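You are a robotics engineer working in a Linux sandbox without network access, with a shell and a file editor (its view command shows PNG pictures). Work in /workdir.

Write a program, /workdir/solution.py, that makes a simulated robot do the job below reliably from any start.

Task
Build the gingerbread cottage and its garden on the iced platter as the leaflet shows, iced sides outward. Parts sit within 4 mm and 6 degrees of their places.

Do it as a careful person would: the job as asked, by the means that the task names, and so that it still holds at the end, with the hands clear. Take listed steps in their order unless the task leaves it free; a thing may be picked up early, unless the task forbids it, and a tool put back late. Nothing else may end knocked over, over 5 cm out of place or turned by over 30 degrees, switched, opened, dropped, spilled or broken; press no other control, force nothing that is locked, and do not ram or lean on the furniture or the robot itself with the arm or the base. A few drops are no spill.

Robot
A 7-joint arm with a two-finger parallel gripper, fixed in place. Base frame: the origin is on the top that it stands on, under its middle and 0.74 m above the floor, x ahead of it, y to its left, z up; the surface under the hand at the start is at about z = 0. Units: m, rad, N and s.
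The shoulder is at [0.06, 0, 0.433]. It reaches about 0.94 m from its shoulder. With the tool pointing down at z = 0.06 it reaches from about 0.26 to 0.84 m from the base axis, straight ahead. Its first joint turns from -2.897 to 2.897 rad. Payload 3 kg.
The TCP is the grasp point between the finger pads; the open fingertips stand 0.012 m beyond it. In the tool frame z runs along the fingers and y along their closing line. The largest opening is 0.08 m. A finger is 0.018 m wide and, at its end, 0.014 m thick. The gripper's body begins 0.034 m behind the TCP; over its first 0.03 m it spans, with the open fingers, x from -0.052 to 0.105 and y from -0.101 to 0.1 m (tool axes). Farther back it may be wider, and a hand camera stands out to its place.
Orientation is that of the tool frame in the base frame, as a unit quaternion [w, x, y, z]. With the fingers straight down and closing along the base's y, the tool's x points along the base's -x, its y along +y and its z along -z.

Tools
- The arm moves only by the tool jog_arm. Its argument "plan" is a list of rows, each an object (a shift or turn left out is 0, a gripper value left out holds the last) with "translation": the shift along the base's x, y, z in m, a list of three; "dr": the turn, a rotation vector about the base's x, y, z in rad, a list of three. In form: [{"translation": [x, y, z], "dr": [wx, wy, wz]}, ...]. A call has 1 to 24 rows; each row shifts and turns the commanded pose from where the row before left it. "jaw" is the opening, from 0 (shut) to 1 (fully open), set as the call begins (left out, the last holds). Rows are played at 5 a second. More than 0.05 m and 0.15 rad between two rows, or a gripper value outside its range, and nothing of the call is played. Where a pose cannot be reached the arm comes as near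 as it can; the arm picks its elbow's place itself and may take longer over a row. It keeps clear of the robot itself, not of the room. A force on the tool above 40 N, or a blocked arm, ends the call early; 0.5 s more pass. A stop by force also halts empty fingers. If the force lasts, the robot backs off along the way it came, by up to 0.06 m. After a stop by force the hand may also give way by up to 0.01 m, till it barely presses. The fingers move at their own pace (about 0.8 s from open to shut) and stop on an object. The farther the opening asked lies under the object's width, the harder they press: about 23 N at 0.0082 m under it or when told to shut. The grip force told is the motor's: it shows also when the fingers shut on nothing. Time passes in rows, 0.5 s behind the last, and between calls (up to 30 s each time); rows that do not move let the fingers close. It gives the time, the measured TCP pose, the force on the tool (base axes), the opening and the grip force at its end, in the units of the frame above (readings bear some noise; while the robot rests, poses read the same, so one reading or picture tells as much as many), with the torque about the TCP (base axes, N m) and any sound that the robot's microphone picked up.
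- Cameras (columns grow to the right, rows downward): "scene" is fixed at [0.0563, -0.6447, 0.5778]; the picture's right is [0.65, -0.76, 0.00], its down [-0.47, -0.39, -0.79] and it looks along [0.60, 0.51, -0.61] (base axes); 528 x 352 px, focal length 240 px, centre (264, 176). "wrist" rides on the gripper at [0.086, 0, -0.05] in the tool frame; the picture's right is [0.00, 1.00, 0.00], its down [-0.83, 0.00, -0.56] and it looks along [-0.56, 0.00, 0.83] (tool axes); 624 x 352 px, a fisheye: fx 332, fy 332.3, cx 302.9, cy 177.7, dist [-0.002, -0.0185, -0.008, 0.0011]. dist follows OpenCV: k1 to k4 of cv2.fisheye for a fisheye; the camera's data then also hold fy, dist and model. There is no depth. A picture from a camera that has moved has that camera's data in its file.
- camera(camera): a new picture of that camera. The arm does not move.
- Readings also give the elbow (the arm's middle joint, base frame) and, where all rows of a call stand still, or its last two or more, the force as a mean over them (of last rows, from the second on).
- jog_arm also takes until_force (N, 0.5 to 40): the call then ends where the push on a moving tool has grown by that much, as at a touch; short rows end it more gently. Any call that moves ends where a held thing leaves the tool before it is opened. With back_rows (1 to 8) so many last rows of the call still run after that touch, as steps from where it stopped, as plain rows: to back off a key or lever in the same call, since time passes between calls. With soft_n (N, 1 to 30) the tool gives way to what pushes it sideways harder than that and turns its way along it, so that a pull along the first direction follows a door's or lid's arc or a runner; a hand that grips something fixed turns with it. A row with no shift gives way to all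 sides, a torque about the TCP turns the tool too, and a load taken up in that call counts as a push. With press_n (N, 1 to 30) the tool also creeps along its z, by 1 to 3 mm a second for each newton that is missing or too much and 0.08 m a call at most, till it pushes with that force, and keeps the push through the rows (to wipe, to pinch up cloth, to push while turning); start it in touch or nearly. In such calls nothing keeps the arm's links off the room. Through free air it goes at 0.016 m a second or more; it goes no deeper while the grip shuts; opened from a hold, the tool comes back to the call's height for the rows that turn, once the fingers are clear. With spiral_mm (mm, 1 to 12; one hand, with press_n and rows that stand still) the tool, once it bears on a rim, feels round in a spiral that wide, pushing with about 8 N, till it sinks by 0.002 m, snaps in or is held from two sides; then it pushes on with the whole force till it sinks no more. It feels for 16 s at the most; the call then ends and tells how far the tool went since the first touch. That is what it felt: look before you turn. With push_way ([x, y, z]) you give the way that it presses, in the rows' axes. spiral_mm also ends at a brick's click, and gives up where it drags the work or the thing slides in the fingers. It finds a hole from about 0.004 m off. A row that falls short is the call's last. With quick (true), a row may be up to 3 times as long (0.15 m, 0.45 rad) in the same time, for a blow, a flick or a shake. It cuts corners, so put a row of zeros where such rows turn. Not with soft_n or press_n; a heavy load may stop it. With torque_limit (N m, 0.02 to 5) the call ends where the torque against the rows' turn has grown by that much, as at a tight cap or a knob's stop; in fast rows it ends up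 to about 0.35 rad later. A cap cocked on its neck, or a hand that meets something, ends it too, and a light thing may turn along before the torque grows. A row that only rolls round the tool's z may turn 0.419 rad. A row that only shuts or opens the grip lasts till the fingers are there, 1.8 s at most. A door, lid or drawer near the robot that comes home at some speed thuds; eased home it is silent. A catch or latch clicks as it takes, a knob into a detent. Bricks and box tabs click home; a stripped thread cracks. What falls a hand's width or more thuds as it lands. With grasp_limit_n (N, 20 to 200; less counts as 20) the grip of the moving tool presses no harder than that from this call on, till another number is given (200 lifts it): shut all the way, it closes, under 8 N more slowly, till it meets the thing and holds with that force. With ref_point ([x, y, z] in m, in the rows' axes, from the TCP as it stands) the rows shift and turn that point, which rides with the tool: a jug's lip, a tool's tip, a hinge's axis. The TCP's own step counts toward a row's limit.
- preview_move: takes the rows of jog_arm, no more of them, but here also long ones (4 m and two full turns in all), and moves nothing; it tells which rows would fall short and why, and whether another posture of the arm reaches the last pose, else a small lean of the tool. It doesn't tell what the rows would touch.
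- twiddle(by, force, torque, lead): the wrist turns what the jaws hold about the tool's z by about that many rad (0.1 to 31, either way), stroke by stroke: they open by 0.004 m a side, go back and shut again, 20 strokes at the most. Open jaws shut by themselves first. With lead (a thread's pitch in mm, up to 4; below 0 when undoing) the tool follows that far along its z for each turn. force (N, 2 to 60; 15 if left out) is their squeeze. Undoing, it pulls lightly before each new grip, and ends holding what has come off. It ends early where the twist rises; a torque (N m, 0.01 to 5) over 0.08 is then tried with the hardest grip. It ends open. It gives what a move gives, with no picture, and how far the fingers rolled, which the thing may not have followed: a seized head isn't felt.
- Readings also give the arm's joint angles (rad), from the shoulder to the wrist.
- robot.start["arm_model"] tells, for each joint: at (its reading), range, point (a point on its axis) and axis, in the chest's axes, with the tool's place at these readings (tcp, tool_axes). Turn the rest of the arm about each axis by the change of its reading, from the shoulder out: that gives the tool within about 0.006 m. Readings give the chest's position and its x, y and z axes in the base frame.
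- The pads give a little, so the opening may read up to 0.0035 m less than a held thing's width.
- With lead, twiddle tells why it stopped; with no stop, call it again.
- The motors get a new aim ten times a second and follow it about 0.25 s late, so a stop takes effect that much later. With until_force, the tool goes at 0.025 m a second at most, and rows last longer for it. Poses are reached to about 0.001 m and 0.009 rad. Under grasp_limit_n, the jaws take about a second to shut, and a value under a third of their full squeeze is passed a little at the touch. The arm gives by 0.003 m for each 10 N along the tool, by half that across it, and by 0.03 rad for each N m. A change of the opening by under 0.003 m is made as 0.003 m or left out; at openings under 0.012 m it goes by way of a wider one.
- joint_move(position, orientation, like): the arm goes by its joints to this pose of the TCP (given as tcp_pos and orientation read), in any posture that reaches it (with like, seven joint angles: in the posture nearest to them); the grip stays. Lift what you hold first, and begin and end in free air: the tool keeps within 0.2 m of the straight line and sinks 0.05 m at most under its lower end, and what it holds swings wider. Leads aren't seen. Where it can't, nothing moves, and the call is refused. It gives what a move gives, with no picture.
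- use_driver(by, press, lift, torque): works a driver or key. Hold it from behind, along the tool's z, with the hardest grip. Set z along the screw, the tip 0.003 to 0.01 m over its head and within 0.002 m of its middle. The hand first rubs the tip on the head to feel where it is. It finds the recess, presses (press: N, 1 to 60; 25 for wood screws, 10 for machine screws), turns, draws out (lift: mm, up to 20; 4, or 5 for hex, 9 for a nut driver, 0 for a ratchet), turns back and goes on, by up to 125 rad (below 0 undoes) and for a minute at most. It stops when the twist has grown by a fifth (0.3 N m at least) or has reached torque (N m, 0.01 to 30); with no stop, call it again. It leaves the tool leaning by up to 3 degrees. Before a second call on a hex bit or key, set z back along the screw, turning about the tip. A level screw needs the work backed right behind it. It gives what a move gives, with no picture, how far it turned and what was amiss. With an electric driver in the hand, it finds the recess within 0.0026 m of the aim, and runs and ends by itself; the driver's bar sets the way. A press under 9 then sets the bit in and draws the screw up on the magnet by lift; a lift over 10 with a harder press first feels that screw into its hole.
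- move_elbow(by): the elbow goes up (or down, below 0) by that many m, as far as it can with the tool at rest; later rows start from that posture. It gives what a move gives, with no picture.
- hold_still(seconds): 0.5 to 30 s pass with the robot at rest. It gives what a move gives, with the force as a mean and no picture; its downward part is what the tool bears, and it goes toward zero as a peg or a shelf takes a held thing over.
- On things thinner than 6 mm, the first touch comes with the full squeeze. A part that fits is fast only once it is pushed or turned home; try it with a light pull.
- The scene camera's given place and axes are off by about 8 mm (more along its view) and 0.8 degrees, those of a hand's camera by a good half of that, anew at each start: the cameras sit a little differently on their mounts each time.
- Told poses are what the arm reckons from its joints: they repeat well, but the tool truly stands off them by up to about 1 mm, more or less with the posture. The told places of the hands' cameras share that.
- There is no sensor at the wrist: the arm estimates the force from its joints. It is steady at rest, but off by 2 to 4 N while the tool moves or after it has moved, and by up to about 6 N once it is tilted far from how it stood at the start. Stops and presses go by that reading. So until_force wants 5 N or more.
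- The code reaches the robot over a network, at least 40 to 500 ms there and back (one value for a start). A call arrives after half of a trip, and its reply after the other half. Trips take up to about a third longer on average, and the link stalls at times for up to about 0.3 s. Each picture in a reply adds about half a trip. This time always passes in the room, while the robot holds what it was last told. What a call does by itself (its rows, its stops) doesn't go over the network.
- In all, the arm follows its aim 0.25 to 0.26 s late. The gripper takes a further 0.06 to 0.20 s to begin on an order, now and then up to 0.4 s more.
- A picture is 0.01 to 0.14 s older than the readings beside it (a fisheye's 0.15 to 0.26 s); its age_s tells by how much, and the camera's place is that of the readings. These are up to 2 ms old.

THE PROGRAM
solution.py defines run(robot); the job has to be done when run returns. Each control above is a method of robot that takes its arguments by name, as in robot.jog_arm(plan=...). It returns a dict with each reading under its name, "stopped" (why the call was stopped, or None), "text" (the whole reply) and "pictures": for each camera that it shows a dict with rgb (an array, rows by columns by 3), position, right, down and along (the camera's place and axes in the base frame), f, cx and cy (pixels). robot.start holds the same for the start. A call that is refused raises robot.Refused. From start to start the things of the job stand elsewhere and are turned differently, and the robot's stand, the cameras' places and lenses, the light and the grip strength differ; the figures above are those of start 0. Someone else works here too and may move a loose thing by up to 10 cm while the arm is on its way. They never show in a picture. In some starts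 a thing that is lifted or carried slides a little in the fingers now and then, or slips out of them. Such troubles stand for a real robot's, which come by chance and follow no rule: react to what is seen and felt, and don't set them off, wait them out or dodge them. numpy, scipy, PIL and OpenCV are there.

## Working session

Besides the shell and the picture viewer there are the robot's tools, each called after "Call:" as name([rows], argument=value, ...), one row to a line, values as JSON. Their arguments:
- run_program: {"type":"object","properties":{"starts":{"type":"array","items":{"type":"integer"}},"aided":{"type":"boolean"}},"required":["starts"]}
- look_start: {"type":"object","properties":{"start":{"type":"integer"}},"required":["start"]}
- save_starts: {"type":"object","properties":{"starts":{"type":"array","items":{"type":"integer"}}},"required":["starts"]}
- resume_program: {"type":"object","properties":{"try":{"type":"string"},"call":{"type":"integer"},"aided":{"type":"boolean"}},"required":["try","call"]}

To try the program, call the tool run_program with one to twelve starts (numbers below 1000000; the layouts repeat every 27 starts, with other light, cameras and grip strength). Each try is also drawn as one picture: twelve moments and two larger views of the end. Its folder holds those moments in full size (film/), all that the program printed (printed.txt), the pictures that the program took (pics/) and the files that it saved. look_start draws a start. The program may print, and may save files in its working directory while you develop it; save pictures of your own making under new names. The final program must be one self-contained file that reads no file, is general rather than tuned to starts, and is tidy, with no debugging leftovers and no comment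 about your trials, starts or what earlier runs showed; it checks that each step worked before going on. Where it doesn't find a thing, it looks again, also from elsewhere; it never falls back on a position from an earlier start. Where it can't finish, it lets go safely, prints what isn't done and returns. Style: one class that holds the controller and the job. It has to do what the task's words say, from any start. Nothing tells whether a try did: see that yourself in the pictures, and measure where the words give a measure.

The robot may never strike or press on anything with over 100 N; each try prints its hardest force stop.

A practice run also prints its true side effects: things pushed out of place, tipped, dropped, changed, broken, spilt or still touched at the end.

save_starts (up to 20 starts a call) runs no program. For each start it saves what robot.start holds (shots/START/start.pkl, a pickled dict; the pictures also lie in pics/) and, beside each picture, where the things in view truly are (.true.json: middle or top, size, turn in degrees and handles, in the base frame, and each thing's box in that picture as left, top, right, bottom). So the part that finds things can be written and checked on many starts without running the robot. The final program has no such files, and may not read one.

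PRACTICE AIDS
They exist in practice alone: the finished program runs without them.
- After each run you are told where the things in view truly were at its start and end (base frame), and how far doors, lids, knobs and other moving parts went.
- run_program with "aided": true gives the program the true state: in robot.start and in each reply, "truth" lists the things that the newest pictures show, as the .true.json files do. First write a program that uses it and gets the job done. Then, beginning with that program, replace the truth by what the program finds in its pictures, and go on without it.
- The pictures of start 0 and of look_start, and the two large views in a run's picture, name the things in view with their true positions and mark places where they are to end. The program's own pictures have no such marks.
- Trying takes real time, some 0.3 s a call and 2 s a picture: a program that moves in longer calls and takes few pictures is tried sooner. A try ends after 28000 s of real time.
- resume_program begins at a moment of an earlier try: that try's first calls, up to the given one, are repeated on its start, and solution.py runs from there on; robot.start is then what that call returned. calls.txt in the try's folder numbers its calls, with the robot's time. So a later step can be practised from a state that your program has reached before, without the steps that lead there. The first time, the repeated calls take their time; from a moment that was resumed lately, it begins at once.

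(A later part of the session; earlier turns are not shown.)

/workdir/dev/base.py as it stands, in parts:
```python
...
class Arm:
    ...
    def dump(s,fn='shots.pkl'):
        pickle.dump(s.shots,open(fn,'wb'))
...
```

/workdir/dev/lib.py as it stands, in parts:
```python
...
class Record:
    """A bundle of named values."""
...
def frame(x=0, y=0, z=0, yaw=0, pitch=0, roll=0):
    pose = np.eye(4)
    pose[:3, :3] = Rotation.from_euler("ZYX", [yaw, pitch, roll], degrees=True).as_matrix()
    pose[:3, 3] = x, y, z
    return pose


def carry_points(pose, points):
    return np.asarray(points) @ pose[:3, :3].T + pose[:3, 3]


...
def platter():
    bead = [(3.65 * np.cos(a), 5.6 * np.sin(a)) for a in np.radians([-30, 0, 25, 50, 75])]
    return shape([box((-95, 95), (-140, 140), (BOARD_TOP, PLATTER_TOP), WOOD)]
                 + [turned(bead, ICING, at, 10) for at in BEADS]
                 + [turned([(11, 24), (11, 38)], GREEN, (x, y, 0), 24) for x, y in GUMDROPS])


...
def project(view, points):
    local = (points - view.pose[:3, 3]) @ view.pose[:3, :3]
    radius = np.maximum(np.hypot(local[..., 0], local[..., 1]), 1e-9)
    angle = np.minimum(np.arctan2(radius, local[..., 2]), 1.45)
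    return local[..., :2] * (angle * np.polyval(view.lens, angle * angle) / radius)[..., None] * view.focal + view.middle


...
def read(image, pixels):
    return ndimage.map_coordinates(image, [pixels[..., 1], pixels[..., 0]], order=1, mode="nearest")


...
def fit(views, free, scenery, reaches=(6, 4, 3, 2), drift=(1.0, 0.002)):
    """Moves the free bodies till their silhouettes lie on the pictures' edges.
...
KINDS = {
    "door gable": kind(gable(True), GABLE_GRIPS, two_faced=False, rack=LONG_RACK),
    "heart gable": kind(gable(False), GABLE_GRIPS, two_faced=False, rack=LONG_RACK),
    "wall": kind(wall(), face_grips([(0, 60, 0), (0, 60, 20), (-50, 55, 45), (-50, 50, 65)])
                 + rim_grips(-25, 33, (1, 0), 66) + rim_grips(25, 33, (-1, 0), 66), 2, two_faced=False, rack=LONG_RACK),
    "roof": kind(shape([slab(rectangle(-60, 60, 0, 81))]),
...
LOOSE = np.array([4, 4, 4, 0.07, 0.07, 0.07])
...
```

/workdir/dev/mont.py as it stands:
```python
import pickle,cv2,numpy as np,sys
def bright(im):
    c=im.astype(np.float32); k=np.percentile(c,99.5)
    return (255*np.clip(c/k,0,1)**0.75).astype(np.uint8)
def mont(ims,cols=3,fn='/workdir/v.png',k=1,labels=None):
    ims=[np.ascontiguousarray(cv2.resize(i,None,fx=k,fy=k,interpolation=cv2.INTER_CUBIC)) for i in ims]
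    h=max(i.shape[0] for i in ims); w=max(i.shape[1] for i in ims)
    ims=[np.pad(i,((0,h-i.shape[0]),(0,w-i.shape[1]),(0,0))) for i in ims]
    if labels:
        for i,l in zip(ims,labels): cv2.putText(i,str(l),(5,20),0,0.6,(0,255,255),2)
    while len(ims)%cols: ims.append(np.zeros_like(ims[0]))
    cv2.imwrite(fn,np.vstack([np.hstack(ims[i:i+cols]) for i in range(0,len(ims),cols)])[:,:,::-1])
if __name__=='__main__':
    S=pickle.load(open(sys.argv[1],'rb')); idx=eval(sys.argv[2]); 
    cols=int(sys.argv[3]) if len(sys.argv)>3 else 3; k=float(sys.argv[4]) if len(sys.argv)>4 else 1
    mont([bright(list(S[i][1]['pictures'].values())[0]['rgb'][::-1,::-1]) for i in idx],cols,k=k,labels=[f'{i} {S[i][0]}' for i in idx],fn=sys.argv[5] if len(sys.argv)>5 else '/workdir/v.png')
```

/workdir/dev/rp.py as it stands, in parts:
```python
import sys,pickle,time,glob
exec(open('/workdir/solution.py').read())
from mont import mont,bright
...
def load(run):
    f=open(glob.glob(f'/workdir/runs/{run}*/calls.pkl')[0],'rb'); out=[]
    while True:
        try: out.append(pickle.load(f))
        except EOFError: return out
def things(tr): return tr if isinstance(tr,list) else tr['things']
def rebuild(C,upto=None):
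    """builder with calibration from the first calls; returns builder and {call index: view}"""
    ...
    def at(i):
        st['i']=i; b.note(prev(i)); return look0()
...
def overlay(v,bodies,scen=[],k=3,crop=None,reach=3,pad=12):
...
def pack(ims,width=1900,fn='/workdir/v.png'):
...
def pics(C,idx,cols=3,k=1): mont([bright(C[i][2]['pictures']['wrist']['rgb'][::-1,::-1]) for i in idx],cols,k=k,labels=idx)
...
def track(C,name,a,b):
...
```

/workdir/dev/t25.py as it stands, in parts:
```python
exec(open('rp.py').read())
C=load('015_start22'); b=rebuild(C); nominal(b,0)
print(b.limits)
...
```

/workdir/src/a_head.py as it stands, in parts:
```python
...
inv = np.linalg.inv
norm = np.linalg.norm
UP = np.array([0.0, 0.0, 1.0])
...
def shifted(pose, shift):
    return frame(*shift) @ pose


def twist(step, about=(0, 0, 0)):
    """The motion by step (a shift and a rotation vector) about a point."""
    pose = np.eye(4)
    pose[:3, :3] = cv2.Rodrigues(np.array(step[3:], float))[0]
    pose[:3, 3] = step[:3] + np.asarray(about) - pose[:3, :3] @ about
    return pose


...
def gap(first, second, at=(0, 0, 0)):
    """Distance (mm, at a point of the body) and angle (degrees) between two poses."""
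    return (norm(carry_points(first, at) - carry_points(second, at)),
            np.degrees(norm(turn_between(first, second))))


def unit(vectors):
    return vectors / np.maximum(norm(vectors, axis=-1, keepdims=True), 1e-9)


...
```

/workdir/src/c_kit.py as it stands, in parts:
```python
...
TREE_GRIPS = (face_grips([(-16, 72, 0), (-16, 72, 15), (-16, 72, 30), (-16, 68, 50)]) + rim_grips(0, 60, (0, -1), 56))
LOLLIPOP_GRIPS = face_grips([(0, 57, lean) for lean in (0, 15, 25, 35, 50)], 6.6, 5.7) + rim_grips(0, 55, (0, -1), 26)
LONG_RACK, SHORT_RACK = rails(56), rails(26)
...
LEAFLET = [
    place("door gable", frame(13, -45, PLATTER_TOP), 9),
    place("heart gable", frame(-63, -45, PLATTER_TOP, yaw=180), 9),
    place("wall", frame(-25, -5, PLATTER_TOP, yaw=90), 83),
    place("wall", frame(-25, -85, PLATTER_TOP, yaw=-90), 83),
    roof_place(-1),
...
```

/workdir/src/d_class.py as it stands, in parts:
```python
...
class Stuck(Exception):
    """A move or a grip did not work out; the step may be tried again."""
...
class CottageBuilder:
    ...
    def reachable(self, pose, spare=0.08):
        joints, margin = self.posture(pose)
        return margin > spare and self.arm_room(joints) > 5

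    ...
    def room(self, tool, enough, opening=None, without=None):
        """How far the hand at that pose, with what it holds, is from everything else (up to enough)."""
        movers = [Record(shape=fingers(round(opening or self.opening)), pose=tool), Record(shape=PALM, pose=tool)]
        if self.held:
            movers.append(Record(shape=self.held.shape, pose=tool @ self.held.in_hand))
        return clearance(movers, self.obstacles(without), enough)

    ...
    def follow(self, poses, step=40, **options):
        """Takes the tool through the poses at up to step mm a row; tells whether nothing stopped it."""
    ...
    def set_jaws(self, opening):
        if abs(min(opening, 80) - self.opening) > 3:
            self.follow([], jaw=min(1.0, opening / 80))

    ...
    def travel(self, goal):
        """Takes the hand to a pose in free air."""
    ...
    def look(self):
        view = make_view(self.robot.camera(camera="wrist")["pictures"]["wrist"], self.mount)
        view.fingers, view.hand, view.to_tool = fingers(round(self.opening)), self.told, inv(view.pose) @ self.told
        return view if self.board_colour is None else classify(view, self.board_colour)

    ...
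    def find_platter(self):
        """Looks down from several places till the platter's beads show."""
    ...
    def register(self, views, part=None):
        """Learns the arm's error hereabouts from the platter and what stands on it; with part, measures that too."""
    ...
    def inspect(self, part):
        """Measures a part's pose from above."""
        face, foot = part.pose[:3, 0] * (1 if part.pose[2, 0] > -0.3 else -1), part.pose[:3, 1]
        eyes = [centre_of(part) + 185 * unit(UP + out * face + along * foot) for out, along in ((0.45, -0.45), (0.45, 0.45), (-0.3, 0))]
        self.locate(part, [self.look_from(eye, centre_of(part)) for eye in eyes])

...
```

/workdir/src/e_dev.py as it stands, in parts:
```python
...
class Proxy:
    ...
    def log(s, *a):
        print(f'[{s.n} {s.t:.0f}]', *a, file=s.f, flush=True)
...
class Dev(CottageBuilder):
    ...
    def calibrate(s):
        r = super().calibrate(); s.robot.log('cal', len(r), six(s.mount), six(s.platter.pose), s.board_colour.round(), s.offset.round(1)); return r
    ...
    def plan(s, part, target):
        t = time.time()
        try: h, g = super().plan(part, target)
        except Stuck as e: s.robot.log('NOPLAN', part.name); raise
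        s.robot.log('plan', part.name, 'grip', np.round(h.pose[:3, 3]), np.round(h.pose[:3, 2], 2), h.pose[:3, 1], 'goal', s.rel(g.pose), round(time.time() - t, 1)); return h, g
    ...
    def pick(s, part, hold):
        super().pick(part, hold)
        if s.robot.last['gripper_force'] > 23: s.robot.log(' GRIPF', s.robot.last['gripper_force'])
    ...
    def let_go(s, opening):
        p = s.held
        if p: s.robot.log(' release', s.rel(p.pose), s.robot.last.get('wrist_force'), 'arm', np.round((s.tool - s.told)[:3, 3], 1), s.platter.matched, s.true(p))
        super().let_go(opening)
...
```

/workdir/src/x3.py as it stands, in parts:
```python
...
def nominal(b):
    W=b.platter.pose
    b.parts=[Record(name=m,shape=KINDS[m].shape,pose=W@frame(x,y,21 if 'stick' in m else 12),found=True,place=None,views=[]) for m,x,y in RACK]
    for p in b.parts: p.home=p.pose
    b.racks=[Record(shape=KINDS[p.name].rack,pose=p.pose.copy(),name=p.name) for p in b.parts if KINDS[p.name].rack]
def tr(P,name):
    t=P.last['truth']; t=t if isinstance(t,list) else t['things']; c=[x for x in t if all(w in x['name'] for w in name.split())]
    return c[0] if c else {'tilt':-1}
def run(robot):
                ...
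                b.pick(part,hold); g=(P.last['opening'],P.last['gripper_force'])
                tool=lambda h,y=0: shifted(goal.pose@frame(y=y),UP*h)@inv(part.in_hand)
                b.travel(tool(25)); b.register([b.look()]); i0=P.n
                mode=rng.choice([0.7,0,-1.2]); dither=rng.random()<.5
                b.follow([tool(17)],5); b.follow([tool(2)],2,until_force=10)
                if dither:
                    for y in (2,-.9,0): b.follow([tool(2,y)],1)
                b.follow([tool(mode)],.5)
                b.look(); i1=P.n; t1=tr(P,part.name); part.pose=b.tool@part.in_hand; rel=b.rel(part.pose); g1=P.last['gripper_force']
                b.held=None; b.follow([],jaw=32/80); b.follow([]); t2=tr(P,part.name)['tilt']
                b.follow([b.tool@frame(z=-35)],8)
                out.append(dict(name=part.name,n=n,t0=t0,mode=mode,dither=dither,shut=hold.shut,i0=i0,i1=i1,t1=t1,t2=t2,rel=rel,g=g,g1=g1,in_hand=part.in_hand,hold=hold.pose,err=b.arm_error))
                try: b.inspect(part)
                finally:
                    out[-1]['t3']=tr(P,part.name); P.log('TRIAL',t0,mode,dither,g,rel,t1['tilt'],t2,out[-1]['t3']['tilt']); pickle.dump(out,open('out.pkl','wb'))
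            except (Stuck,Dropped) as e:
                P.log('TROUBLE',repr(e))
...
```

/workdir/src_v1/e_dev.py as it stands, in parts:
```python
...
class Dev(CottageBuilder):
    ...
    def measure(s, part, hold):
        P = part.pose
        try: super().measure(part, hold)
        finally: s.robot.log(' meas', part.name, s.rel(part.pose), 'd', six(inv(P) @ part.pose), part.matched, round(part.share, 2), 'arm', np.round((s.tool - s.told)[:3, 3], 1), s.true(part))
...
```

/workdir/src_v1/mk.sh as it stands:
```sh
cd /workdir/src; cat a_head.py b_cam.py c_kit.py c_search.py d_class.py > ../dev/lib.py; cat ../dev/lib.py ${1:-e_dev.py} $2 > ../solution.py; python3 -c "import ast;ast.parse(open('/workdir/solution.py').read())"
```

```bash
cd /workdir/dev; sed -i "s/g1=P.last\['gripper_force'\]/g1=b.squeeze/" ../src/x3.py; for s in 10 14; do cut -c1-200 ../runs/022_start$s/log.txt; done; python3 - <<'E'
exec(open('rp.py').read())
for s in (10,14,0,2,4,9,11,22,23):
    C=load(f'022_start{s}')
    i=[i for i,c in enumerate(C) if 'grasp_limit_n' in c[1]][0]
    print(s,[(round(c[2]['opening']*1000,1),c[2]['gripper_force']) for c in C[i:i+9] if c[0]!='camera'],C[i][1]['jaw']*80)
    if s in (10,14): track(C,'yellow',i-1,i+7)
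E
```

```text
[22 32] cal 5 [ 3.1 -5.   8.  -0.1 -0.   0. ] [520.6 236.   -0.    0.   -0.   -0. ] [ 94. 103.  77.] [ 0.1  0.9 -0.7]
[22 32] plan yellow lollipop grip [ 0.  0. 57.] [ 0.  0. -1.] [1. 0. 0.] goal [60. 75. 24.  0. -0.  0.] 0.4
[30 44]  meas yellow lollipop [  0.5 359.8  12.6  -0.6  -0.7   0.1] d [ 0.5 -0.2  0.6 -0.6 -0.7  0.1] 89 0.79 arm [ 0.4  0.5 -0.2] true [ -1. 359.  46.] y90.0 t0
[37 61] STOP jog_arm stopped in row 9: the held thing left the tool; the commanded pose is now the measured one [-0.5, 2.5, -1.2] []
[37 61] TROUBLE Dropped()
[37 61] plan pink lollipop grip [ 0.  0. 57.] [ 0.    0.26 -0.97] [1. 0. 0.] goal [ 40. 118.  24.   0.  -0.   0.] 0.7
[43 72]  meas pink lollipop [ 79.4 360.   11.7   0.1   0.1   0.5] d [-0.6  0.  -0.3  0.1  0.1  0.5] 78 0.72 arm [-0.1 -0.1  0.3] true [ 79. 359.  46.] y90.0 t0
[21 43] cal 5 [-1.1 -2.1 -5.8 -0.   0.1  0.1] [519.6 234.4  -0.1   0.   -0.   -0. ] [76. 82. 64.] [-0.1 -0.7 -0.7]
[21 43] plan yellow lollipop grip [ 0.  0. 57.] [ 0.  0. -1.] [1. 0. 0.] goal [60. 75. 24. -0. -0. -0.] 0.3
[29 58]  meas yellow lollipop [ -0.1 360.1  12.1   0.1   0.   -0.1] d [-0.1  0.1  0.1  0.1  0.  -0.1] 97 0.85 arm [ 0.1 -0.  -0.1] true [  0. 361.  46.] y90.0 t0
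[34 72]  GRIPF 24.3
[35 74] STOP jog_arm stopped in row 9: the held thing left the tool; the commanded pose is now the measured one [0.6, 1.0, 0.4] []
[35 74] TROUBLE Dropped()
[35 74] plan pink lollipop grip [ 0.  0. 57.] [ 0.    0.26 -0.97] [1. 0. 0.] goal [ 40. 118.  24.  -0.  -0.  -0.] 0.6
[41 93]  meas pink lollipop [ 80.2 360.4  12.8   0.5  -0.3  -0. ] d [ 0.2  0.4  0.8  0.5 -0.3 -0. ] 90 0.81 arm [-0.3 -0.1 -0. ] true [ 80. 361.  46.] y90.0 t0
[46 106] STOP jog_arm stopped in row 2: the held thing left the tool; the commanded pose is now the measured one [-1.8, 2.1, 0.0] []
[47 108]  GRIPF 29.7
10 [(7.5, 6.0), (7.5, 6.2), (7.2, 5.2), (7.2, 5.3), (4.6, 0.0), (4.6, 0.0), (4.6, 0.0), (4.6, 0.1)] 5.5
32 48.6 [520.1 595.1  70.1] op 24.4 in tool [ 0.2 -0.4 24.1] 90.0 0 F [-2.0, 1.3, 0.2] 
33 50.0 [520.2 595.1  70.3] op 7.5 in tool [ 0.2 -0.5 24.3] 90.0 1 F [-2.2, 1.5, 0.6] 
34 51.1 [520.2 595.1  70.3] op 7.5 in tool [ 0.2 -0.5 24.3] 90.0 1 F [-2.0, 1.4, 0.8] 
35 52.9 [519.6 595.6  92.1] op 7.2 in tool [-0.1 -1.1 41.1] 90.0 0 F [-0.9, 1.3, -2.5] 
36 58.6 [542.  487.6 108.2] op 7.2 in tool [ 8.4 -6.5 39.1] -50.0 22 F [-0.2, 2.7, -1.8] 
37 60.7 [551.2 444.1 108.9] op 4.6 in tool [-20.7   4.3  91.1] -157.0 83 F [-0.5, 2.5, -1.2] S
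38 62.9 [551.6 444.  230.9] op 4.6 in tool [-20.6   3.4 213. ] -157.0 83 F [-0.9, 1.0, -0.4] 
39 66.9 [545.6 581.4 230. ] op 4.6 in tool [-166.7    4.8  174.6] -157.0 83 F [-0.6, 1.2, -2.0] 
14 [(6.3, 23.8), (6.3, 24.1), (6.3, 24.3), (6.7, 0.1), (6.7, 0.1), (6.7, 0.1), (6.7, 0.0), (6.7, 0.1)] 6.2
31 64.7 [519.9 595.   69.5] op 23.9 in tool [-0.   0.1 23.5] 90.0 0 F [-0.7, 1.6, 2.2] 
32 67.5 [520.  595.1  69.7] op 6.3 in tool [-0.1 -0.  23.7] 90.0 0 F [-0.7, 1.8, 2.9] 
33 69.2 [520.  595.1  69.7] op 6.3 in tool [-0.1 -0.  23.7] 90.0 0 F [-0.7, 1.9, 2.7] 
34 71.5 [520.  594.8  91.8] op 6.3 in tool [ 0.2 -0.  23.8] 90.0 0 F [-1.2, 1.7, 0.6] 
35 74.5 [526.8 559.3 122.2] op 6.7 in tool [-0.8  1.2 76.2] 49.0 10 F [0.6, 1.0, 0.4] S
36 77.8 [545.  580.8 122.6] op 6.7 in tool [-42.1 -18.   67.9] 49.0 10 F [-1.0, -0.2, 0.3] 
38 81.7 [545.1 580.7 395.9] op 6.7 in tool [-112.8  -19.2  331.9] 49.0 10 F [-0.4, 0.7, 0.7] 
0 [(7.4, 17.2), (7.4, 16.7), (7.4, 17.6), (7.4, 17.2), (7.4, 17.0), (7.4, 17.7), (7.4, 17.4), (7.4, 16.9)] 6.2
2 [(6.0, 23.3), (6.0, 23.2), (6.0, 23.2), (6.0, 23.2), (6.0, 23.1), (6.0, 23.3), (6.0, 23.4), (6.0, 23.4)] 6.2
4 [(7.2, 18.0), (7.2, 18.1), (7.2, 18.1), (7.2, 17.6), (7.2, 18.3), (7.2, 18.3), (7.2, 18.0), (7.2, 18.2)] 6.2
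9 [(7.0, 14.5), (7.0, 14.7), (7.0, 15.0), (7.0, 14.3), (7.0, 15.2), (7.0, 14.9), (7.0, 15.0), (7.0, 15.5)] 5.5
11 [(7.3, 2.6), (5.6, 35.8), (5.3, 34.8), (5.3, 35.1), (5.3, 35.1), (5.3, 35.2), (5.3, 35.7), (5.3, 35.3)] 6.2
22 [(7.4, 18.4), (7.4, 18.2), (7.4, 18.5), (7.4, 18.1), (7.4, 17.9), (7.4, 18.0), (7.4, 17.8), (7.4, 18.4)] 5.5
23 [(6.0, 23.3), (6.0, 23.2), (6.0, 23.2), (6.0, 23.2), (6.0, 23.1), (6.0, 23.3), (6.0, 23.4), (6.0, 23.4)] 6.2
```

```bash
cat > /workdir/solution.py <<'E'
import numpy as np
def run(robot):
    def show(n,r):
        t=r['truth'] if isinstance(r['truth'],list) else r['truth']['things']; t=[x for x in t if 'yellow' in x['name']][0]
        print(n,r['t'],round(r['opening']*1000,1),r['gripper_force'],'tilt',t['tilt'],t['yaw'],r['stopped'] or '',np.round(r['orientation'],3)[1:3],end=' | ')
    show('s',robot.hold_still(seconds=0.5))
    for k in range(6):
        r=robot.twiddle(by=0.1*(-1)**k,force=2); show('tw',r)
        if k==0: print(r['text'][-420:])
        show('h',robot.hold_still(seconds=1)); print()
E
tail -3 /workdir/runs/022_start0/calls.txt
```

```text
43 84.3 s jog_arm
44 86.0 s jog_arm
45 86.3 s camera
```

Call:
resume_program(try="runs/022_start0", call=45, aided=true)

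```text
start 0: the program ran to its end; ended at 129 s after 13 calls; force stops 0; side effects: none; picture: runs/023_start0/film.png
truly, at the start (base frame, m): gingerbread door gable middle [0.515, -0.05, 0.071], turned 90.0 degrees; gingerbread heart gable middle [0.435, -0.05, 0.071], turned 90.0 degrees; gingerbread wall middle [0.52, 0.485, 0.045], turned 90.0 degrees; gingerbread wall middle [0.6, 0.485, 0.045], turned 90.0 degrees; gingerbread roof middle [0.6, -0.05, 0.053], turned 90.0 degrees; gingerbread roof middle [0.68, -0.05, 0.053], turned 90.0 degrees; striped candy stick middle [0.685, 0.235, 0.027], turned 179.0 degrees; forked gingerbread tree middle [0.435, 0.445, 0.056], turned 90.0 degrees; arched gingerbread tree middle [0.435, 0.55, 0.056], turned 90.0 degrees; gingerbread fence middle [0.68, 0.445, 0.031], turned 90.0 degrees; gingerbread fence middle [0.68, 0.55, 0.031], turned 90.0 degrees; yellow flower lollipop middle [0.52, 0.595, 0.046], turned 90.0 degrees; pink flower lollipop middle [0.6, 0.595, 0.046], turned 90.0 degrees; gingerbread cottage leaflet middle [0.251, 0.218, 0.133], turned 85.0 degrees; iced platter middle [0.52, 0.235, 0.025], turned 90.0 degrees; green pastry board middle [0.56, 0.235, 0.014], turned 90.0 degrees
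truly, at the end (base frame, m): gingerbread door gable middle [0.515, -0.05, 0.071], turned 90.0 degrees; gingerbread heart gable middle [0.435, -0.05, 0.071], turned 90.0 degrees; gingerbread wall middle [0.52, 0.485, 0.045], turned 90.0 degrees; gingerbread wall middle [0.6, 0.485, 0.045], turned 90.0 degrees; gingerbread roof middle [0.6, -0.05, 0.053], turned 90.0 degrees; gingerbread roof middle [0.68, -0.05, 0.053], turned 90.0 degrees; striped candy stick middle [0.685, 0.235, 0.027], turned 179.0 degrees; forked gingerbread tree middle [0.435, 0.445, 0.056], turned 90.0 degrees; arched gingerbread tree middle [0.435, 0.55, 0.056], turned 90.0 degrees; gingerbread fence middle [0.68, 0.445, 0.031], turned 90.0 degrees; yellow flower lollipop middle [0.58, 0.315, 0.058], turned 90.0 degrees; green pastry board middle [0.56, 0.235, 0.014], turned 90.0 degrees; iced platter middle [0.52, 0.235, 0.025], turned 90.0 degrees; gingerbread cottage leaflet middle [0.251, 0.218, 0.133], turned 85.0 degrees
s 87.7 7.4 16.6 tilt 0 90.0  [0.708 0.706] | tw 92.5 14.2 0.1 tilt 10 83.0  [0.74  0.672] | 5, 0.3109, 0.0811]
orientation: [-0.002, 0.74, 0.672, 0.002]
wrist_force: [0.5, -1.7, 0.8]
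mean force: [0.45, -1.52, 1.2]
wrist_torque: [0.18, 0.0, 0.02]
opening: 0.0142
gripper_force: 0.1
joint angles: [0.813, 0.805, -0.255, 1.913, 0.417, 0.473, 1.927]
elbow: [0.2698, 0.191, 0.5949]
chest position: [-0.0, 0.0001, 0.4329]
chest axes: [[1.0, 0.0, 0.0], [0.0, 1.0, 0.0], [0.0, 0.0, 1.0]]
fingers rolled: 0.105
strokes: 1
h 94.3 14.2 0.1 tilt 10 83.0  [0.74  0.672] | 
tw 99.4 14.2 0.0 tilt 10 90.0  [0.707 0.707] | h 101.2 14.2 0.0 tilt 10 90.0  [0.707 0.707] | 
tw 106.5 14.2 0.1 tilt 10 84.0  [0.74  0.672] | h 108.3 14.2 0.0 tilt 10 84.0  [0.74  0.672] | 
tw 113.4 14.2 0.0 tilt 10 90.0  [0.707 0.707] | h 115.2 14.2 0.0 tilt 10 90.0  [0.707 0.707] | 
tw 120.3 14.2 0.0 tilt 10 84.0  [0.741 0.671] | h 122.1 14.2 0.1 tilt 10 84.0  [0.741 0.671] | 
tw 127.1 14.2 0.0 tilt 10 90.0  [0.707 0.707] | h 128.9 14.2 0.1 tilt 10 90.0  [0.707 0.707] |
```

```bash
cd /workdir/dev; cat > t29.py <<'E'
exec(open('lib.py').read()); exec(open('rp.py').read().replace("exec(open('/workdir/solution.py').read())",""))
C=load('015_start22'); b=rebuild(C); ims=[]
O=pickle.load(open(f'/workdir/runs/015_start22/out.pkl','rb'))
for i in [i for i in b.cams if 22<i<32]+[i for i in b.cams if 45<i<62]:
    v=b.at(i); part=Record(shape=KINDS['yellow lollipop'].shape,pose=b.platter.pose@(frame(0,361,12) if i<40 else frame(60.3,73.9,24.2,roll=-10)))
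    fit([v],[(part,LOOSE)],b.furniture,(8,5,3,2),(0,0))
    c=project(v,carry_points(part.pose,[0,0,55])).astype(int)
    cr=(max(0,c[0]-42),max(0,c[1]-42),c[0]+42,c[1]+42)
    if c.min()>0 and c[0]<620 and c[1]<350: ims.append(overlay(v,[part],b.furniture,k=4,crop=cr))
pack(ims,1400)
E
sed -i "s#^exec(open('/workdir/solution.py').read())#exec(open('/workdir/dev/lib.py').read())#" rp.py; sed -i '1s/.*/exec(open("rp.py").read())/' t29.py; python3 t29.py
```

```text
(no output)
```

View /workdir/v.png

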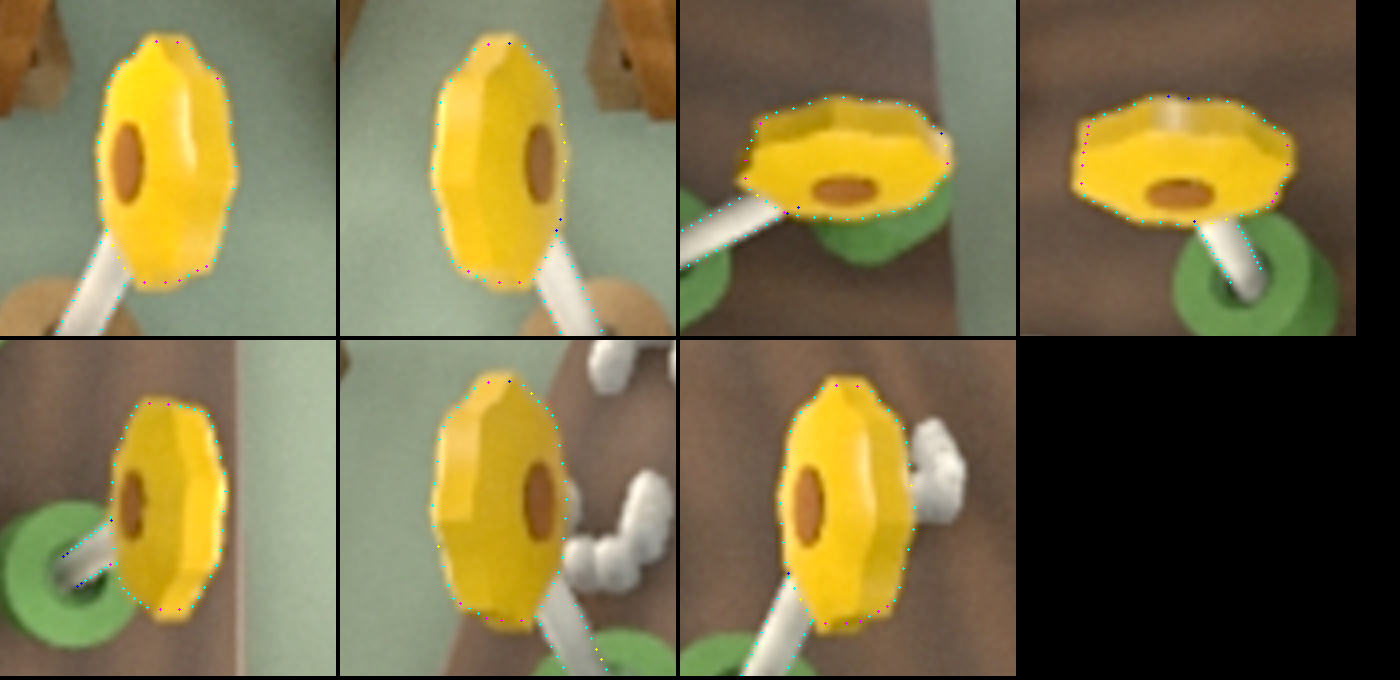

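```bash
cd /workdir/src; sed -i 's/(0, 15, 25, 35, 50)\], 6.6, 5.7)/(0, 15, 25, 35, 50)], 6.6)/' c_kit.py
sed -n '1,/^    return c\[0\]/p' x3.py > x0.py; cat x0.py > x4.py; cat >> x4.py <<'E'
def guide(b,part,target,end,press,spot,P):
    goal=b.platter.pose@target.pose
    top=carry_points(inv(goal)@part.pose,[0,0,68])[:2]
    def tool(xy,lift,yaw):
        r=norm(xy); return goal@frame(*xy,np.sqrt(68**2-(1.1*r)**2)+0.02*r+lift,yaw=yaw,pitch=180)@frame(0,spot,-12)
    b.set_jaws(0)
    yaws=[y for y in (0,180,90,270) if all(b.room(tool(p,0,y),3,1,part)>2 and b.reachable(tool(p,0,y)) for p in (top,end))]
    if not yaws: raise Stuck('no yaw')
    yaw=min(yaws,key=lambda y:gap(b.tool,tool(top,0,y))[1])
    b.travel(tool(top,14,yaw)); b.register([b.look()])
    b.follow([tool(top,3,yaw)],4); F0=P.last['wrist_force'][2]; b.follow([tool(top,-press,yaw)],1); F1=P.last['wrist_force'][2]; ta=tr(P,part.name)['tilt']
    b.follow([tool(p,-press,yaw) for p in np.linspace(top,end,4)[1:]],1); F2=P.last['wrist_force'][2]; tb=tr(P,part.name)['tilt']
    b.follow([tool(end,2,yaw)],.4); b.follow([tool(end,20,yaw)],6)
    lean=(end-[0,0]); part.pose=goal@twist(np.r_[0,0,0,-lean[1]/60,lean[0]/60,0],(0,0,7)); part.views=[]
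    return dict(yaw=yaw,top=top.round(1),F=(round(F1-F0,1),round(F2-F0,1)),ta=ta,tb=tb,tc=tr(P,part.name)['tilt'],tyaw=tr(P,part.name)['yaw'])
def run(robot):
    np.set_printoptions(suppress=True, linewidth=200); P = Proxy(robot); b = Dev(P); out=[]
    b.find_platter(); b.calibrate(); nominal(b); rng=np.random.default_rng(int(abs(b.mount[0,3])*1e4))
    for part,target in zip(b.parts[11:],LEAFLET[11:]):
        try:
            hold,goal=b.plan(part,target); b.measure(part,hold); b.pick(part,hold)
            tool=lambda h,y=0: shifted(goal.pose@frame(y=y),UP*h)@inv(part.in_hand)
            b.travel(tool(25)); b.register([b.look()]); b.follow([tool(17)],5); b.follow([tool(0)],2,until_force=10)
            part.pose=b.tool@part.in_hand; b.let_go(32); b.inspect(part); P.log('FIRST',tr(P,part.name)['tilt'])
            G=b.platter.pose@target.pose
            if gap(G,part.pose)[1]>90: part.pose=part.pose@frame(yaw=180)
            for n in range(N):
                if part.pose[2,2]>np.cos(np.radians(3)):
                    a=rng.uniform(0,6.28); r=guide(b,part,target,9*np.array([np.cos(a),np.sin(a)]),1.2,7,P); P.log('KNOCK',r); b.inspect(part)
                top=carry_points(inv(G)@part.pose,[0,0,68])[:2]; press=rng.choice([.6,1.2,2.]); spot=rng.choice([0,7]); over=rng.choice([0.5,1.5]); t0=tr(P,part.name)['tilt']
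                r=guide(b,part,target,-over*unit(top),press,spot,P); b.inspect(part)
                r.update(t0=t0,press=press,spot=spot,over=over,t3=tr(P,part.name)['tilt']); out.append(r); P.log('TRIAL',{k:(float(v) if np.isscalar(v) else v) for k,v in r.items()}); pickle.dump(out,open('out.pkl','wb'))
        except (Stuck,Dropped) as e:
            P.log('TROUBLE',repr(e))
            if b.held: return
N=5
E
sh mk.sh e_dev.py x4.py
```

```text
(no output)
```

Call:
run_program(starts=[22], aided=true)

```text
start 22: the program ran to its end; ended at 696 s after 370 calls; force stops 0; side effects: none; picture: runs/024_start22/film.png
truly, at the start (base frame, m): gingerbread door gable middle [0.465, -0.05, 0.071], turned 90.0 degrees; gingerbread heart gable middle [0.385, -0.05, 0.071], turned 90.0 degrees; gingerbread wall middle [0.47, 0.485, 0.045], turned 90.0 degrees; gingerbread wall middle [0.55, 0.485, 0.045], turned 90.0 degrees; gingerbread roof middle [0.55, -0.05, 0.053], turned 90.0 degrees; gingerbread roof middle [0.63, -0.05, 0.053], turned 90.0 degrees; striped candy stick middle [0.635, 0.235, 0.027], turned 179.0 degrees; forked gingerbread tree middle [0.385, 0.445, 0.056], turned 90.0 degrees; arched gingerbread tree middle [0.385, 0.55, 0.056], turned 90.0 degrees; gingerbread fence middle [0.63, 0.445, 0.031], turned 90.0 degrees; gingerbread fence middle [0.63, 0.55, 0.031], turned 90.0 degrees; yellow flower lollipop middle [0.47, 0.595, 0.046], turned 90.0 degrees; pink flower lollipop middle [0.55, 0.595, 0.046], turned 90.0 degrees; gingerbread cottage leaflet middle [0.222, 0.249, 0.133], turned 92.0 degrees; iced platter middle [0.47, 0.235, 0.025], turned 90.0 degrees; green pastry board middle [0.51, 0.235, 0.014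], turned 90.0 degrees
truly, at the end (base frame, m): gingerbread door gable middle [0.465, -0.05, 0.071], turned 90.0 degrees; gingerbread heart gable middle [0.385, -0.05, 0.071], turned 90.0 degrees; gingerbread wall middle [0.47, 0.485, 0.045], turned 90.0 degrees; gingerbread wall middle [0.55, 0.485, 0.045], turned 90.0 degrees; gingerbread roof middle [0.55, -0.05, 0.053], turned 90.0 degrees; gingerbread roof middle [0.63, -0.05, 0.053], turned 90.0 degrees; striped candy stick middle [0.635, 0.235, 0.027], turned 180.0 degrees; forked gingerbread tree middle [0.385, 0.445, 0.056], turned 90.0 degrees; arched gingerbread tree middle [0.385, 0.55, 0.056], turned 90.0 degrees; gingerbread fence middle [0.63, 0.445, 0.031], turned 90.0 degrees; gingerbread fence middle [0.63, 0.55, 0.031], turned 90.0 degrees; yellow flower lollipop middle [0.529, 0.31, 0.058], turned 85.0 degrees; pink flower lollipop middle [0.505, 0.353, 0.058], turned 95.0 degrees; iced platter middle [0.47, 0.235, 0.025], turned 90.0 degrees; green pastry board middle [0.51, 0.235, 0.014], turned 90.0 degrees; gingerbread cottage leaflet middle [0.222, 0.249, 0.133], turned 92.0 degrees
```

```bash
cd /workdir; grep -v " meas" $(ls -d runs/*|tail -1)/log.txt | cut -c1-250
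```

```text
[21 39] cal 5 [ 0.3 -1.1  0.3  0.1  0.1  0. ] [470.3 233.5  -0.   -0.   -0.   -0.1] [67. 75. 60.] [-0.3 -0.5 -0.1]
[21 39] plan yellow lollipop grip [ 0.  0. 57.] [ 0.  0. -1.] [1. 0. 0.] goal [60. 75. 24. -0.  0. -0.] 0.4
[37 72]  release [60.  74.8 24.6 -0.1 -0.  -0.3] [0.0, -0.9, 2.4] arm [0.6 0.1 0.7] 441 true [60. 77. 58.] y90.0 t0
[51 96] FIRST 10
[71 134] TRIAL {'yaw': 90.0, 'top': array([8.2, 6.1]), 'F': (4.2, 5.0), 'ta': 11.0, 'tb': 3.0, 'tc': 10.0, 'tyaw': 89.0, 't0': 10.0, 'press': 1.2, 'spot': 7.0, 'over': 0.5, 't3': 10.0}
[90 169] TRIAL {'yaw': 90.0, 'top': array([7.9, 7. ]), 'F': (3.9, 2.2), 'ta': 11.0, 'tb': 0.0, 'tc': 0.0, 'tyaw': 88.0, 't0': 10.0, 'press': 1.2, 'spot': 0.0, 'over': 0.5, 't3': 0.0}
[97 184] KNOCK {'yaw': 90, 'top': array([-0.5, -0.6]), 'F': (1.7, 1.7), 'ta': 1, 'tb': 7, 'tc': 10, 'tyaw': 88.0}
[126 236] TRIAL {'yaw': 90.0, 'top': array([ -0.2, -11.2]), 'F': (1.8, 1.3), 'ta': 10.0, 'tb': 2.0, 'tc': 10.0, 'tyaw': 88.0, 't0': 10.0, 'press': 2.0, 'spot': 0.0, 'over': 0.5, 't3': 10.0}
[145 271] TRIAL {'yaw': 90.0, 'top': array([-7.2, -7.7]), 'F': (3.5, 2.3), 'ta': 10.0, 'tb': 1.0, 'tc': 0.0, 'tyaw': 87.0, 't0': 10.0, 'press': 1.2, 'spot': 0.0, 'over': 0.5, 't3': 0.0}
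[152 287] KNOCK {'yaw': 90, 'top': array([0.5, 0.5]), 'F': (1.0, 1.8), 'ta': 0, 'tb': 10, 'tc': 11, 'tyaw': 87.0}
[183 342] TRIAL {'yaw': 90.0, 'top': array([10.9, -0.5]), 'F': (3.6, 6.4), 'ta': 11.0, 'tb': 2.0, 'tc': 0.0, 'tyaw': 85.0, 't0': 11.0, 'press': 2.0, 'spot': 7.0, 'over': 1.5, 't3': 0.0}
[183 342] plan pink lollipop grip [ 0.  0. 57.] [ 0.  0. -1.] [1. 0. 0.] goal [ 40. 118.  24.  -0.   0.  -0.] 0.7
[203 387]  release [ 40.  118.2  24.1   0.    0.1   0.2] [-0.1, 0.0, 2.0] arm [ 0.3 -0.1  0.7] 273 true [ 40. 121.  58.] y90.0 t0
[217 412] FIRST 0
[225 429] KNOCK {'yaw': 90, 'top': array([-0.1,  0.8]), 'F': (5.9, 4.6), 'ta': 2, 'tb': 9, 'tc': 11, 'tyaw': 91.0}
[256 483] TRIAL {'yaw': 90.0, 'top': array([9.3, 7. ]), 'F': (2.4, 0.7), 'ta': 11.0, 'tb': 1.0, 'tc': 1.0, 'tyaw': 91.0, 't0': 11.0, 'press': 0.6, 'spot': 7.0, 'over': 1.5, 't3': 1.0}
[263 498] KNOCK {'yaw': 90, 'top': array([ 0.2, -0. ]), 'F': (1.4, 1.5), 'ta': 3, 'tb': 11, 'tc': 11, 'tyaw': 92.0}
[294 554] TRIAL {'yaw': 90.0, 'top': array([9.3, 7. ]), 'F': (4.4, 5.5), 'ta': 11.0, 'tb': 1.0, 'tc': 11.0, 'tyaw': 92.0, 't0': 11.0, 'press': 2.0, 'spot': 7.0, 'over': 0.5, 't3': 11.0}
[313 590] TRIAL {'yaw': 90.0, 'top': array([11.5,  2.2]), 'F': (3.7, 2.9), 'ta': 12.0, 'tb': 2.0, 'tc': 11.0, 'tyaw': 93.0, 't0': 11.0, 'press': 1.2, 'spot': 0.0, 'over': 1.5, 't3': 11.0}
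[332 626] TRIAL {'yaw': 90.0, 'top': array([-11.6,  -2.2]), 'F': (2.0, 2.5), 'ta': 11.0, 'tb': 1.0, 'tc': 1.0, 'tyaw': 93.0, 't0': 11.0, 'press': 2.0, 'spot': 0.0, 'over': 0.5, 't3': 1.0}
[339 641] KNOCK {'yaw': 90, 'top': array([-0.3, -0.3]), 'F': (4.5, 3.4), 'ta': 1, 'tb': 7, 'tc': 11, 'tyaw': 94.0}
[370 695] TRIAL {'yaw': 90.0, 'top': array([-11.2,   3.1]), 'F': (2.6, 2.1), 'ta': 11.0, 'tb': 0.0, 'tc': 12.0, 'tyaw': 95.0, 't0': 11.0, 'press': 1.2, 'spot': 0.0, 'over': 1.5, 't3': 12.0}
```

```bash
cd /workdir/dev; cat > t30.py <<'E'
exec(open('rp.py').read())
C=load('024_start22')
for i,c in enumerate(C):
    if c[0]=='jog_arm' and len(c[1]['plan'])>4 and abs(c[1]['plan'][0].get('translation',[0,0,1])[2]-0.00037)<0.00005:
        P=[np.array(C[j][2]['tcp_pos'])*1000 for j in (i-3,i-2,i-1,i,i+1)]; name='yellow' if i<185 else 'pink'
        tl=[[t for t in things(C[j][2]['truth']) if name in t['name']][0] for j in (i-3,i-2,i-1,i,i+1)]
        cmd=[np.sum([r.get('translation',[0,0,0]) for r in C[j][1]['plan']],0)*1000 for j in (i-2,i-1,i)]
        print(i,[t['tilt'] for t in tl],'err',[np.round(P[k+1]-P[k]-cmd[k],1) for k in range(3)],'lift',np.round(P[3]-P[2],1),'F',[C[j][2]['wrist_force'] for j in (i-1,i)])
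E
python3 t30.py
```

```text
58 [10, 11, 3, 10, 10] err [array([0.7, 0.1, 1.8]), array([-0.2,  0.4, -0.4]), array([-0.4,  0.1, -1.5])] lift [-0.3 -0.1  1.8] F [[1.8, 0.2, 4.7], [1.4, -0.1, 0.9]]
77 [10, 11, 0, 1, 0] err [array([-0.1,  0.4,  1.2]), array([-0.2, -0.1, -1.3]), array([-0.3, -0.2, -0.1])] lift [-0.2 -0.3  3.3] F [[0.0, -0.5, 2.1], [-0.3, -0.4, -0.4]]
96 [0, 1, 7, 10, 10] err [array([0. , 0.3, 0. ]), array([0.1, 0. , 0.5]), array([-0.7, -0.5,  0.2])] lift [-0.8 -0.6  3.2] F [[-0.5, -0.5, 1.8], [-0.9, 0.1, -1.4]]
113 [10, 10, 2, 4, 10] err [array([ 0.2, -0. ,  1.1]), array([-0.6,  0.2, -0.6]), array([-0.4, -0. , -0.5])] lift [-0.3 -0.1  3.5] F [[1.1, -0.4, 2.7], [1.0, -1.2, -0.5]]
132 [10, 10, 1, 0, 0] err [array([-0.1, -0. ,  1.4]), array([-0.5,  0.5, -0.4]), array([-0.4,  0.1, -1. ])] lift [-0.2 -0.1  2.1] F [[-0.5, -0.5, 2.8], [0.1, -0.5, -0.8]]
151 [0, 0, 10, 11, 11] err [array([-0.5, -0.9,  0.4]), array([ 0.5, -0.5,  0.6]), array([-0.8,  0. , -0.2])] lift [-0.8  0.3  2.7] F [[0.0, -0.6, 2.2], [0.2, 0.2, 0.4]]
170 [11, 11, 2, 1, 0] err [array([0.5, 0.1, 1.8]), array([-0.4, -0.5, -0.5]), array([-0.3, -0.5, -0.9])] lift [-0.2 -0.3  3.3] F [[-1.0, 0.7, 5.9], [-0.1, 0.1, 1.6]]
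224 [0, 2, 9, 11, 11] err [array([1. , 0.2, 1.4]), array([-1.4, -0.2, -0.5]), array([ 0. , -0.3, -1.6])] lift [ 0.6 -0.2  1.8] F [[-0.7, 0.7, 5.1], [-0.9, -0.4, 2.2]]
243 [11, 11, 1, 1, 1] err [array([-0.1,  0.1,  1.1]), array([ 0. , -0.3,  0.2]), array([-0.2, -0.1, -0.7])] lift [-0.2 -0.1  1.6] F [[0.0, 0.5, 0.8], [-1.1, -0.1, 0.1]]
262 [1, 3, 11, 11, 11] err [array([ 0.1, -0. , -0.4]), array([ 0.2, -0.7,  0.5]), array([-0.1, -0.3, -0.5])] lift [-0.1 -0.1  2.6] F [[0.0, 0.2, 1.7], [-0.2, -0.3, 0.3]]
281 [11, 11, 1, 11, 11] err [array([0.6, 0.3, 2. ]), array([-0.2, -0.5, -0.2]), array([-0.5, -0.4, -0.9])] lift [-0.4 -0.2  3.2] F [[-0.1, 1.2, 5.8], [-0.3, 0.5, 0.8]]
300 [11, 12, 2, 2, 11] err [array([0.4, 0.6, 1.6]), array([-0.8, -1.4, -0.5]), array([-0.3, -0.5, -1. ])] lift [0.5 0.9 2.7] F [[1.7, 0.3, 2.9], [1.2, 0.6, 0.7]]
319 [11, 11, 1, 1, 1] err [array([0.2, 0.4, 1.2]), array([ 0.1, -1.2, -0.4]), array([-0.6, -0.6, -0.6])] lift [-0.7 -0.3  3.3] F [[0.2, 1.3, 1.8], [0.2, 1.4, -0.4]]
338 [1, 1, 7, 11, 11] err [array([-0.6,  0.2,  0.7]), array([ 0.4, -0. , -0.5]), array([-0.5, -0. , -0.3])] lift [-0.6  0.   2.9] F [[-1.3, 1.9, 2.6], [-0.3, 1.9, -0.2]]
357 [11, 11, 0, 12, 12] err [array([ 0.4, -0.1,  0.2]), array([-0.9,  0.4, -0.1]), array([-0.7,  0.2, -0.7])] lift [-0.4  0.   2.5] F [[1.4, 0.5, 2.0], [2.6, 1.0, -0.7]]
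```

```bash
cd /workdir; ls runs/013_start23; tail -3 runs/013_start23/log.txt | cut -c1-200; tail -3 runs/013_start23/calls.txt; cat runs/013_start23/printed.txt | head; cat dev/t10.py; for r in runs/013_*; do echo $r $(grep -c found $r/log.txt) $(grep recognise $r/log.txt | awk '{print $4,$5,$6}' | tr '\n' ';'); done
```

```text
calls.pkl
calls.txt
film
film.png
log.txt
pics
printed.txt
solution.py
[27 38] cal 5 [ 0.3 -2.3  4.9  0.3 -0.2 -0.1] [469.6 234.2   0.1  -0.   -0.   -0.3] [81.165955 96.943214 79.41158 ]
63 88.4 s joint_move
64 89.4 s jog_arm
65 89.5 s camera
exec(open('rp.py').read())
C=load(sys.argv[1]); b=rebuild(C); views=b.cal+[b.at(i) for i in b.cams[b.st['k']:b.st['k']+10]]
b.views_round=lambda *a:[]
ta=b.tell_apart
def ta2(f,s,v):
    ta(f,s,v); m=f.matched+s.matched; fit(v,[(f,FIXED),(s,FIXED)],[x for x in b.scenery(f) if x is not s],()); print(f.name,s.name,m,f.matched+s.matched)
b.tell_apart=ta2
bf=b.best_match
def bf2(c,v,u):
    c=list(c); p=bf(c,v,u); print('  ',len(c),p.name,round(p.share,2),six(inv(b.platter.pose)@p.pose)); return p
b.best_match=bf2
t=time.time(); b.survey(views); print(time.time()-t)
for p in b.parts: print(p.name,p.found,six(inv(b.platter.pose)@p.pose),round(p.share,2))
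runs/013_start10 13 15 True 71.3;
runs/013_start11 18 15 True 85.0;5 False 6.0;5 False 6.1;5 False 5.8;5 False 5.9;5 False 6.7;
runs/013_start12 13 15 True 94.1;
runs/013_start14 13 15 True 76.2;
runs/013_start22 1
runs/013_start23 0
runs/013_start3 13 15 True 84.9;
runs/013_start5 14 15 True 87.5;5 False 6.6;
runs/013_start6 14 15 True 93.3;15 True 6.3;15 False 7.8;5 False 4.1;10 False 8.0;
runs/013_start7 14 15 True 54.1;15 True 19.5;5 False 5.2;
runs/013_start8 13 13 True 67.3;13 True 17.9;
runs/013_start9 13 15 True 86.5;
```

```bash
cd /workdir/dev; cat ../runs/013_start22/log.txt | cut -c1-200| tail -5; sed -i "s#^exec(open('/workdir/dev/lib.py').read())#exec(open('/workdir/dev/lib.py').read())\ndef six(M): return np.round(np.r_[M[:3, 3], np.degrees(Rotation.from_matrix(M[:3, :3]).as_rotvec())], 1)#" rp.py; /usr/bin/time -v python3 t10.py 013_start23 2>&1 | egrep -v "^\s(Swaps|File|Socket|Signals|Page|Exit|Vol|Invol|Major|Minor|Average|Percent|System|Command)" | cut -c1-150; python3 - <<'E'
exec(open('rp.py').read())
C=load('013_start23'); cams=[i for i,c in enumerate(C) if c[0]=='camera']; pics(C,cams[:16],4,k=0.7)
E
```

```text
[14 24] REFUSED joint_move it found no way there; nothing moved
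[15 26] end 24
bash: line 263: /usr/bin/time: No such file or directory
```

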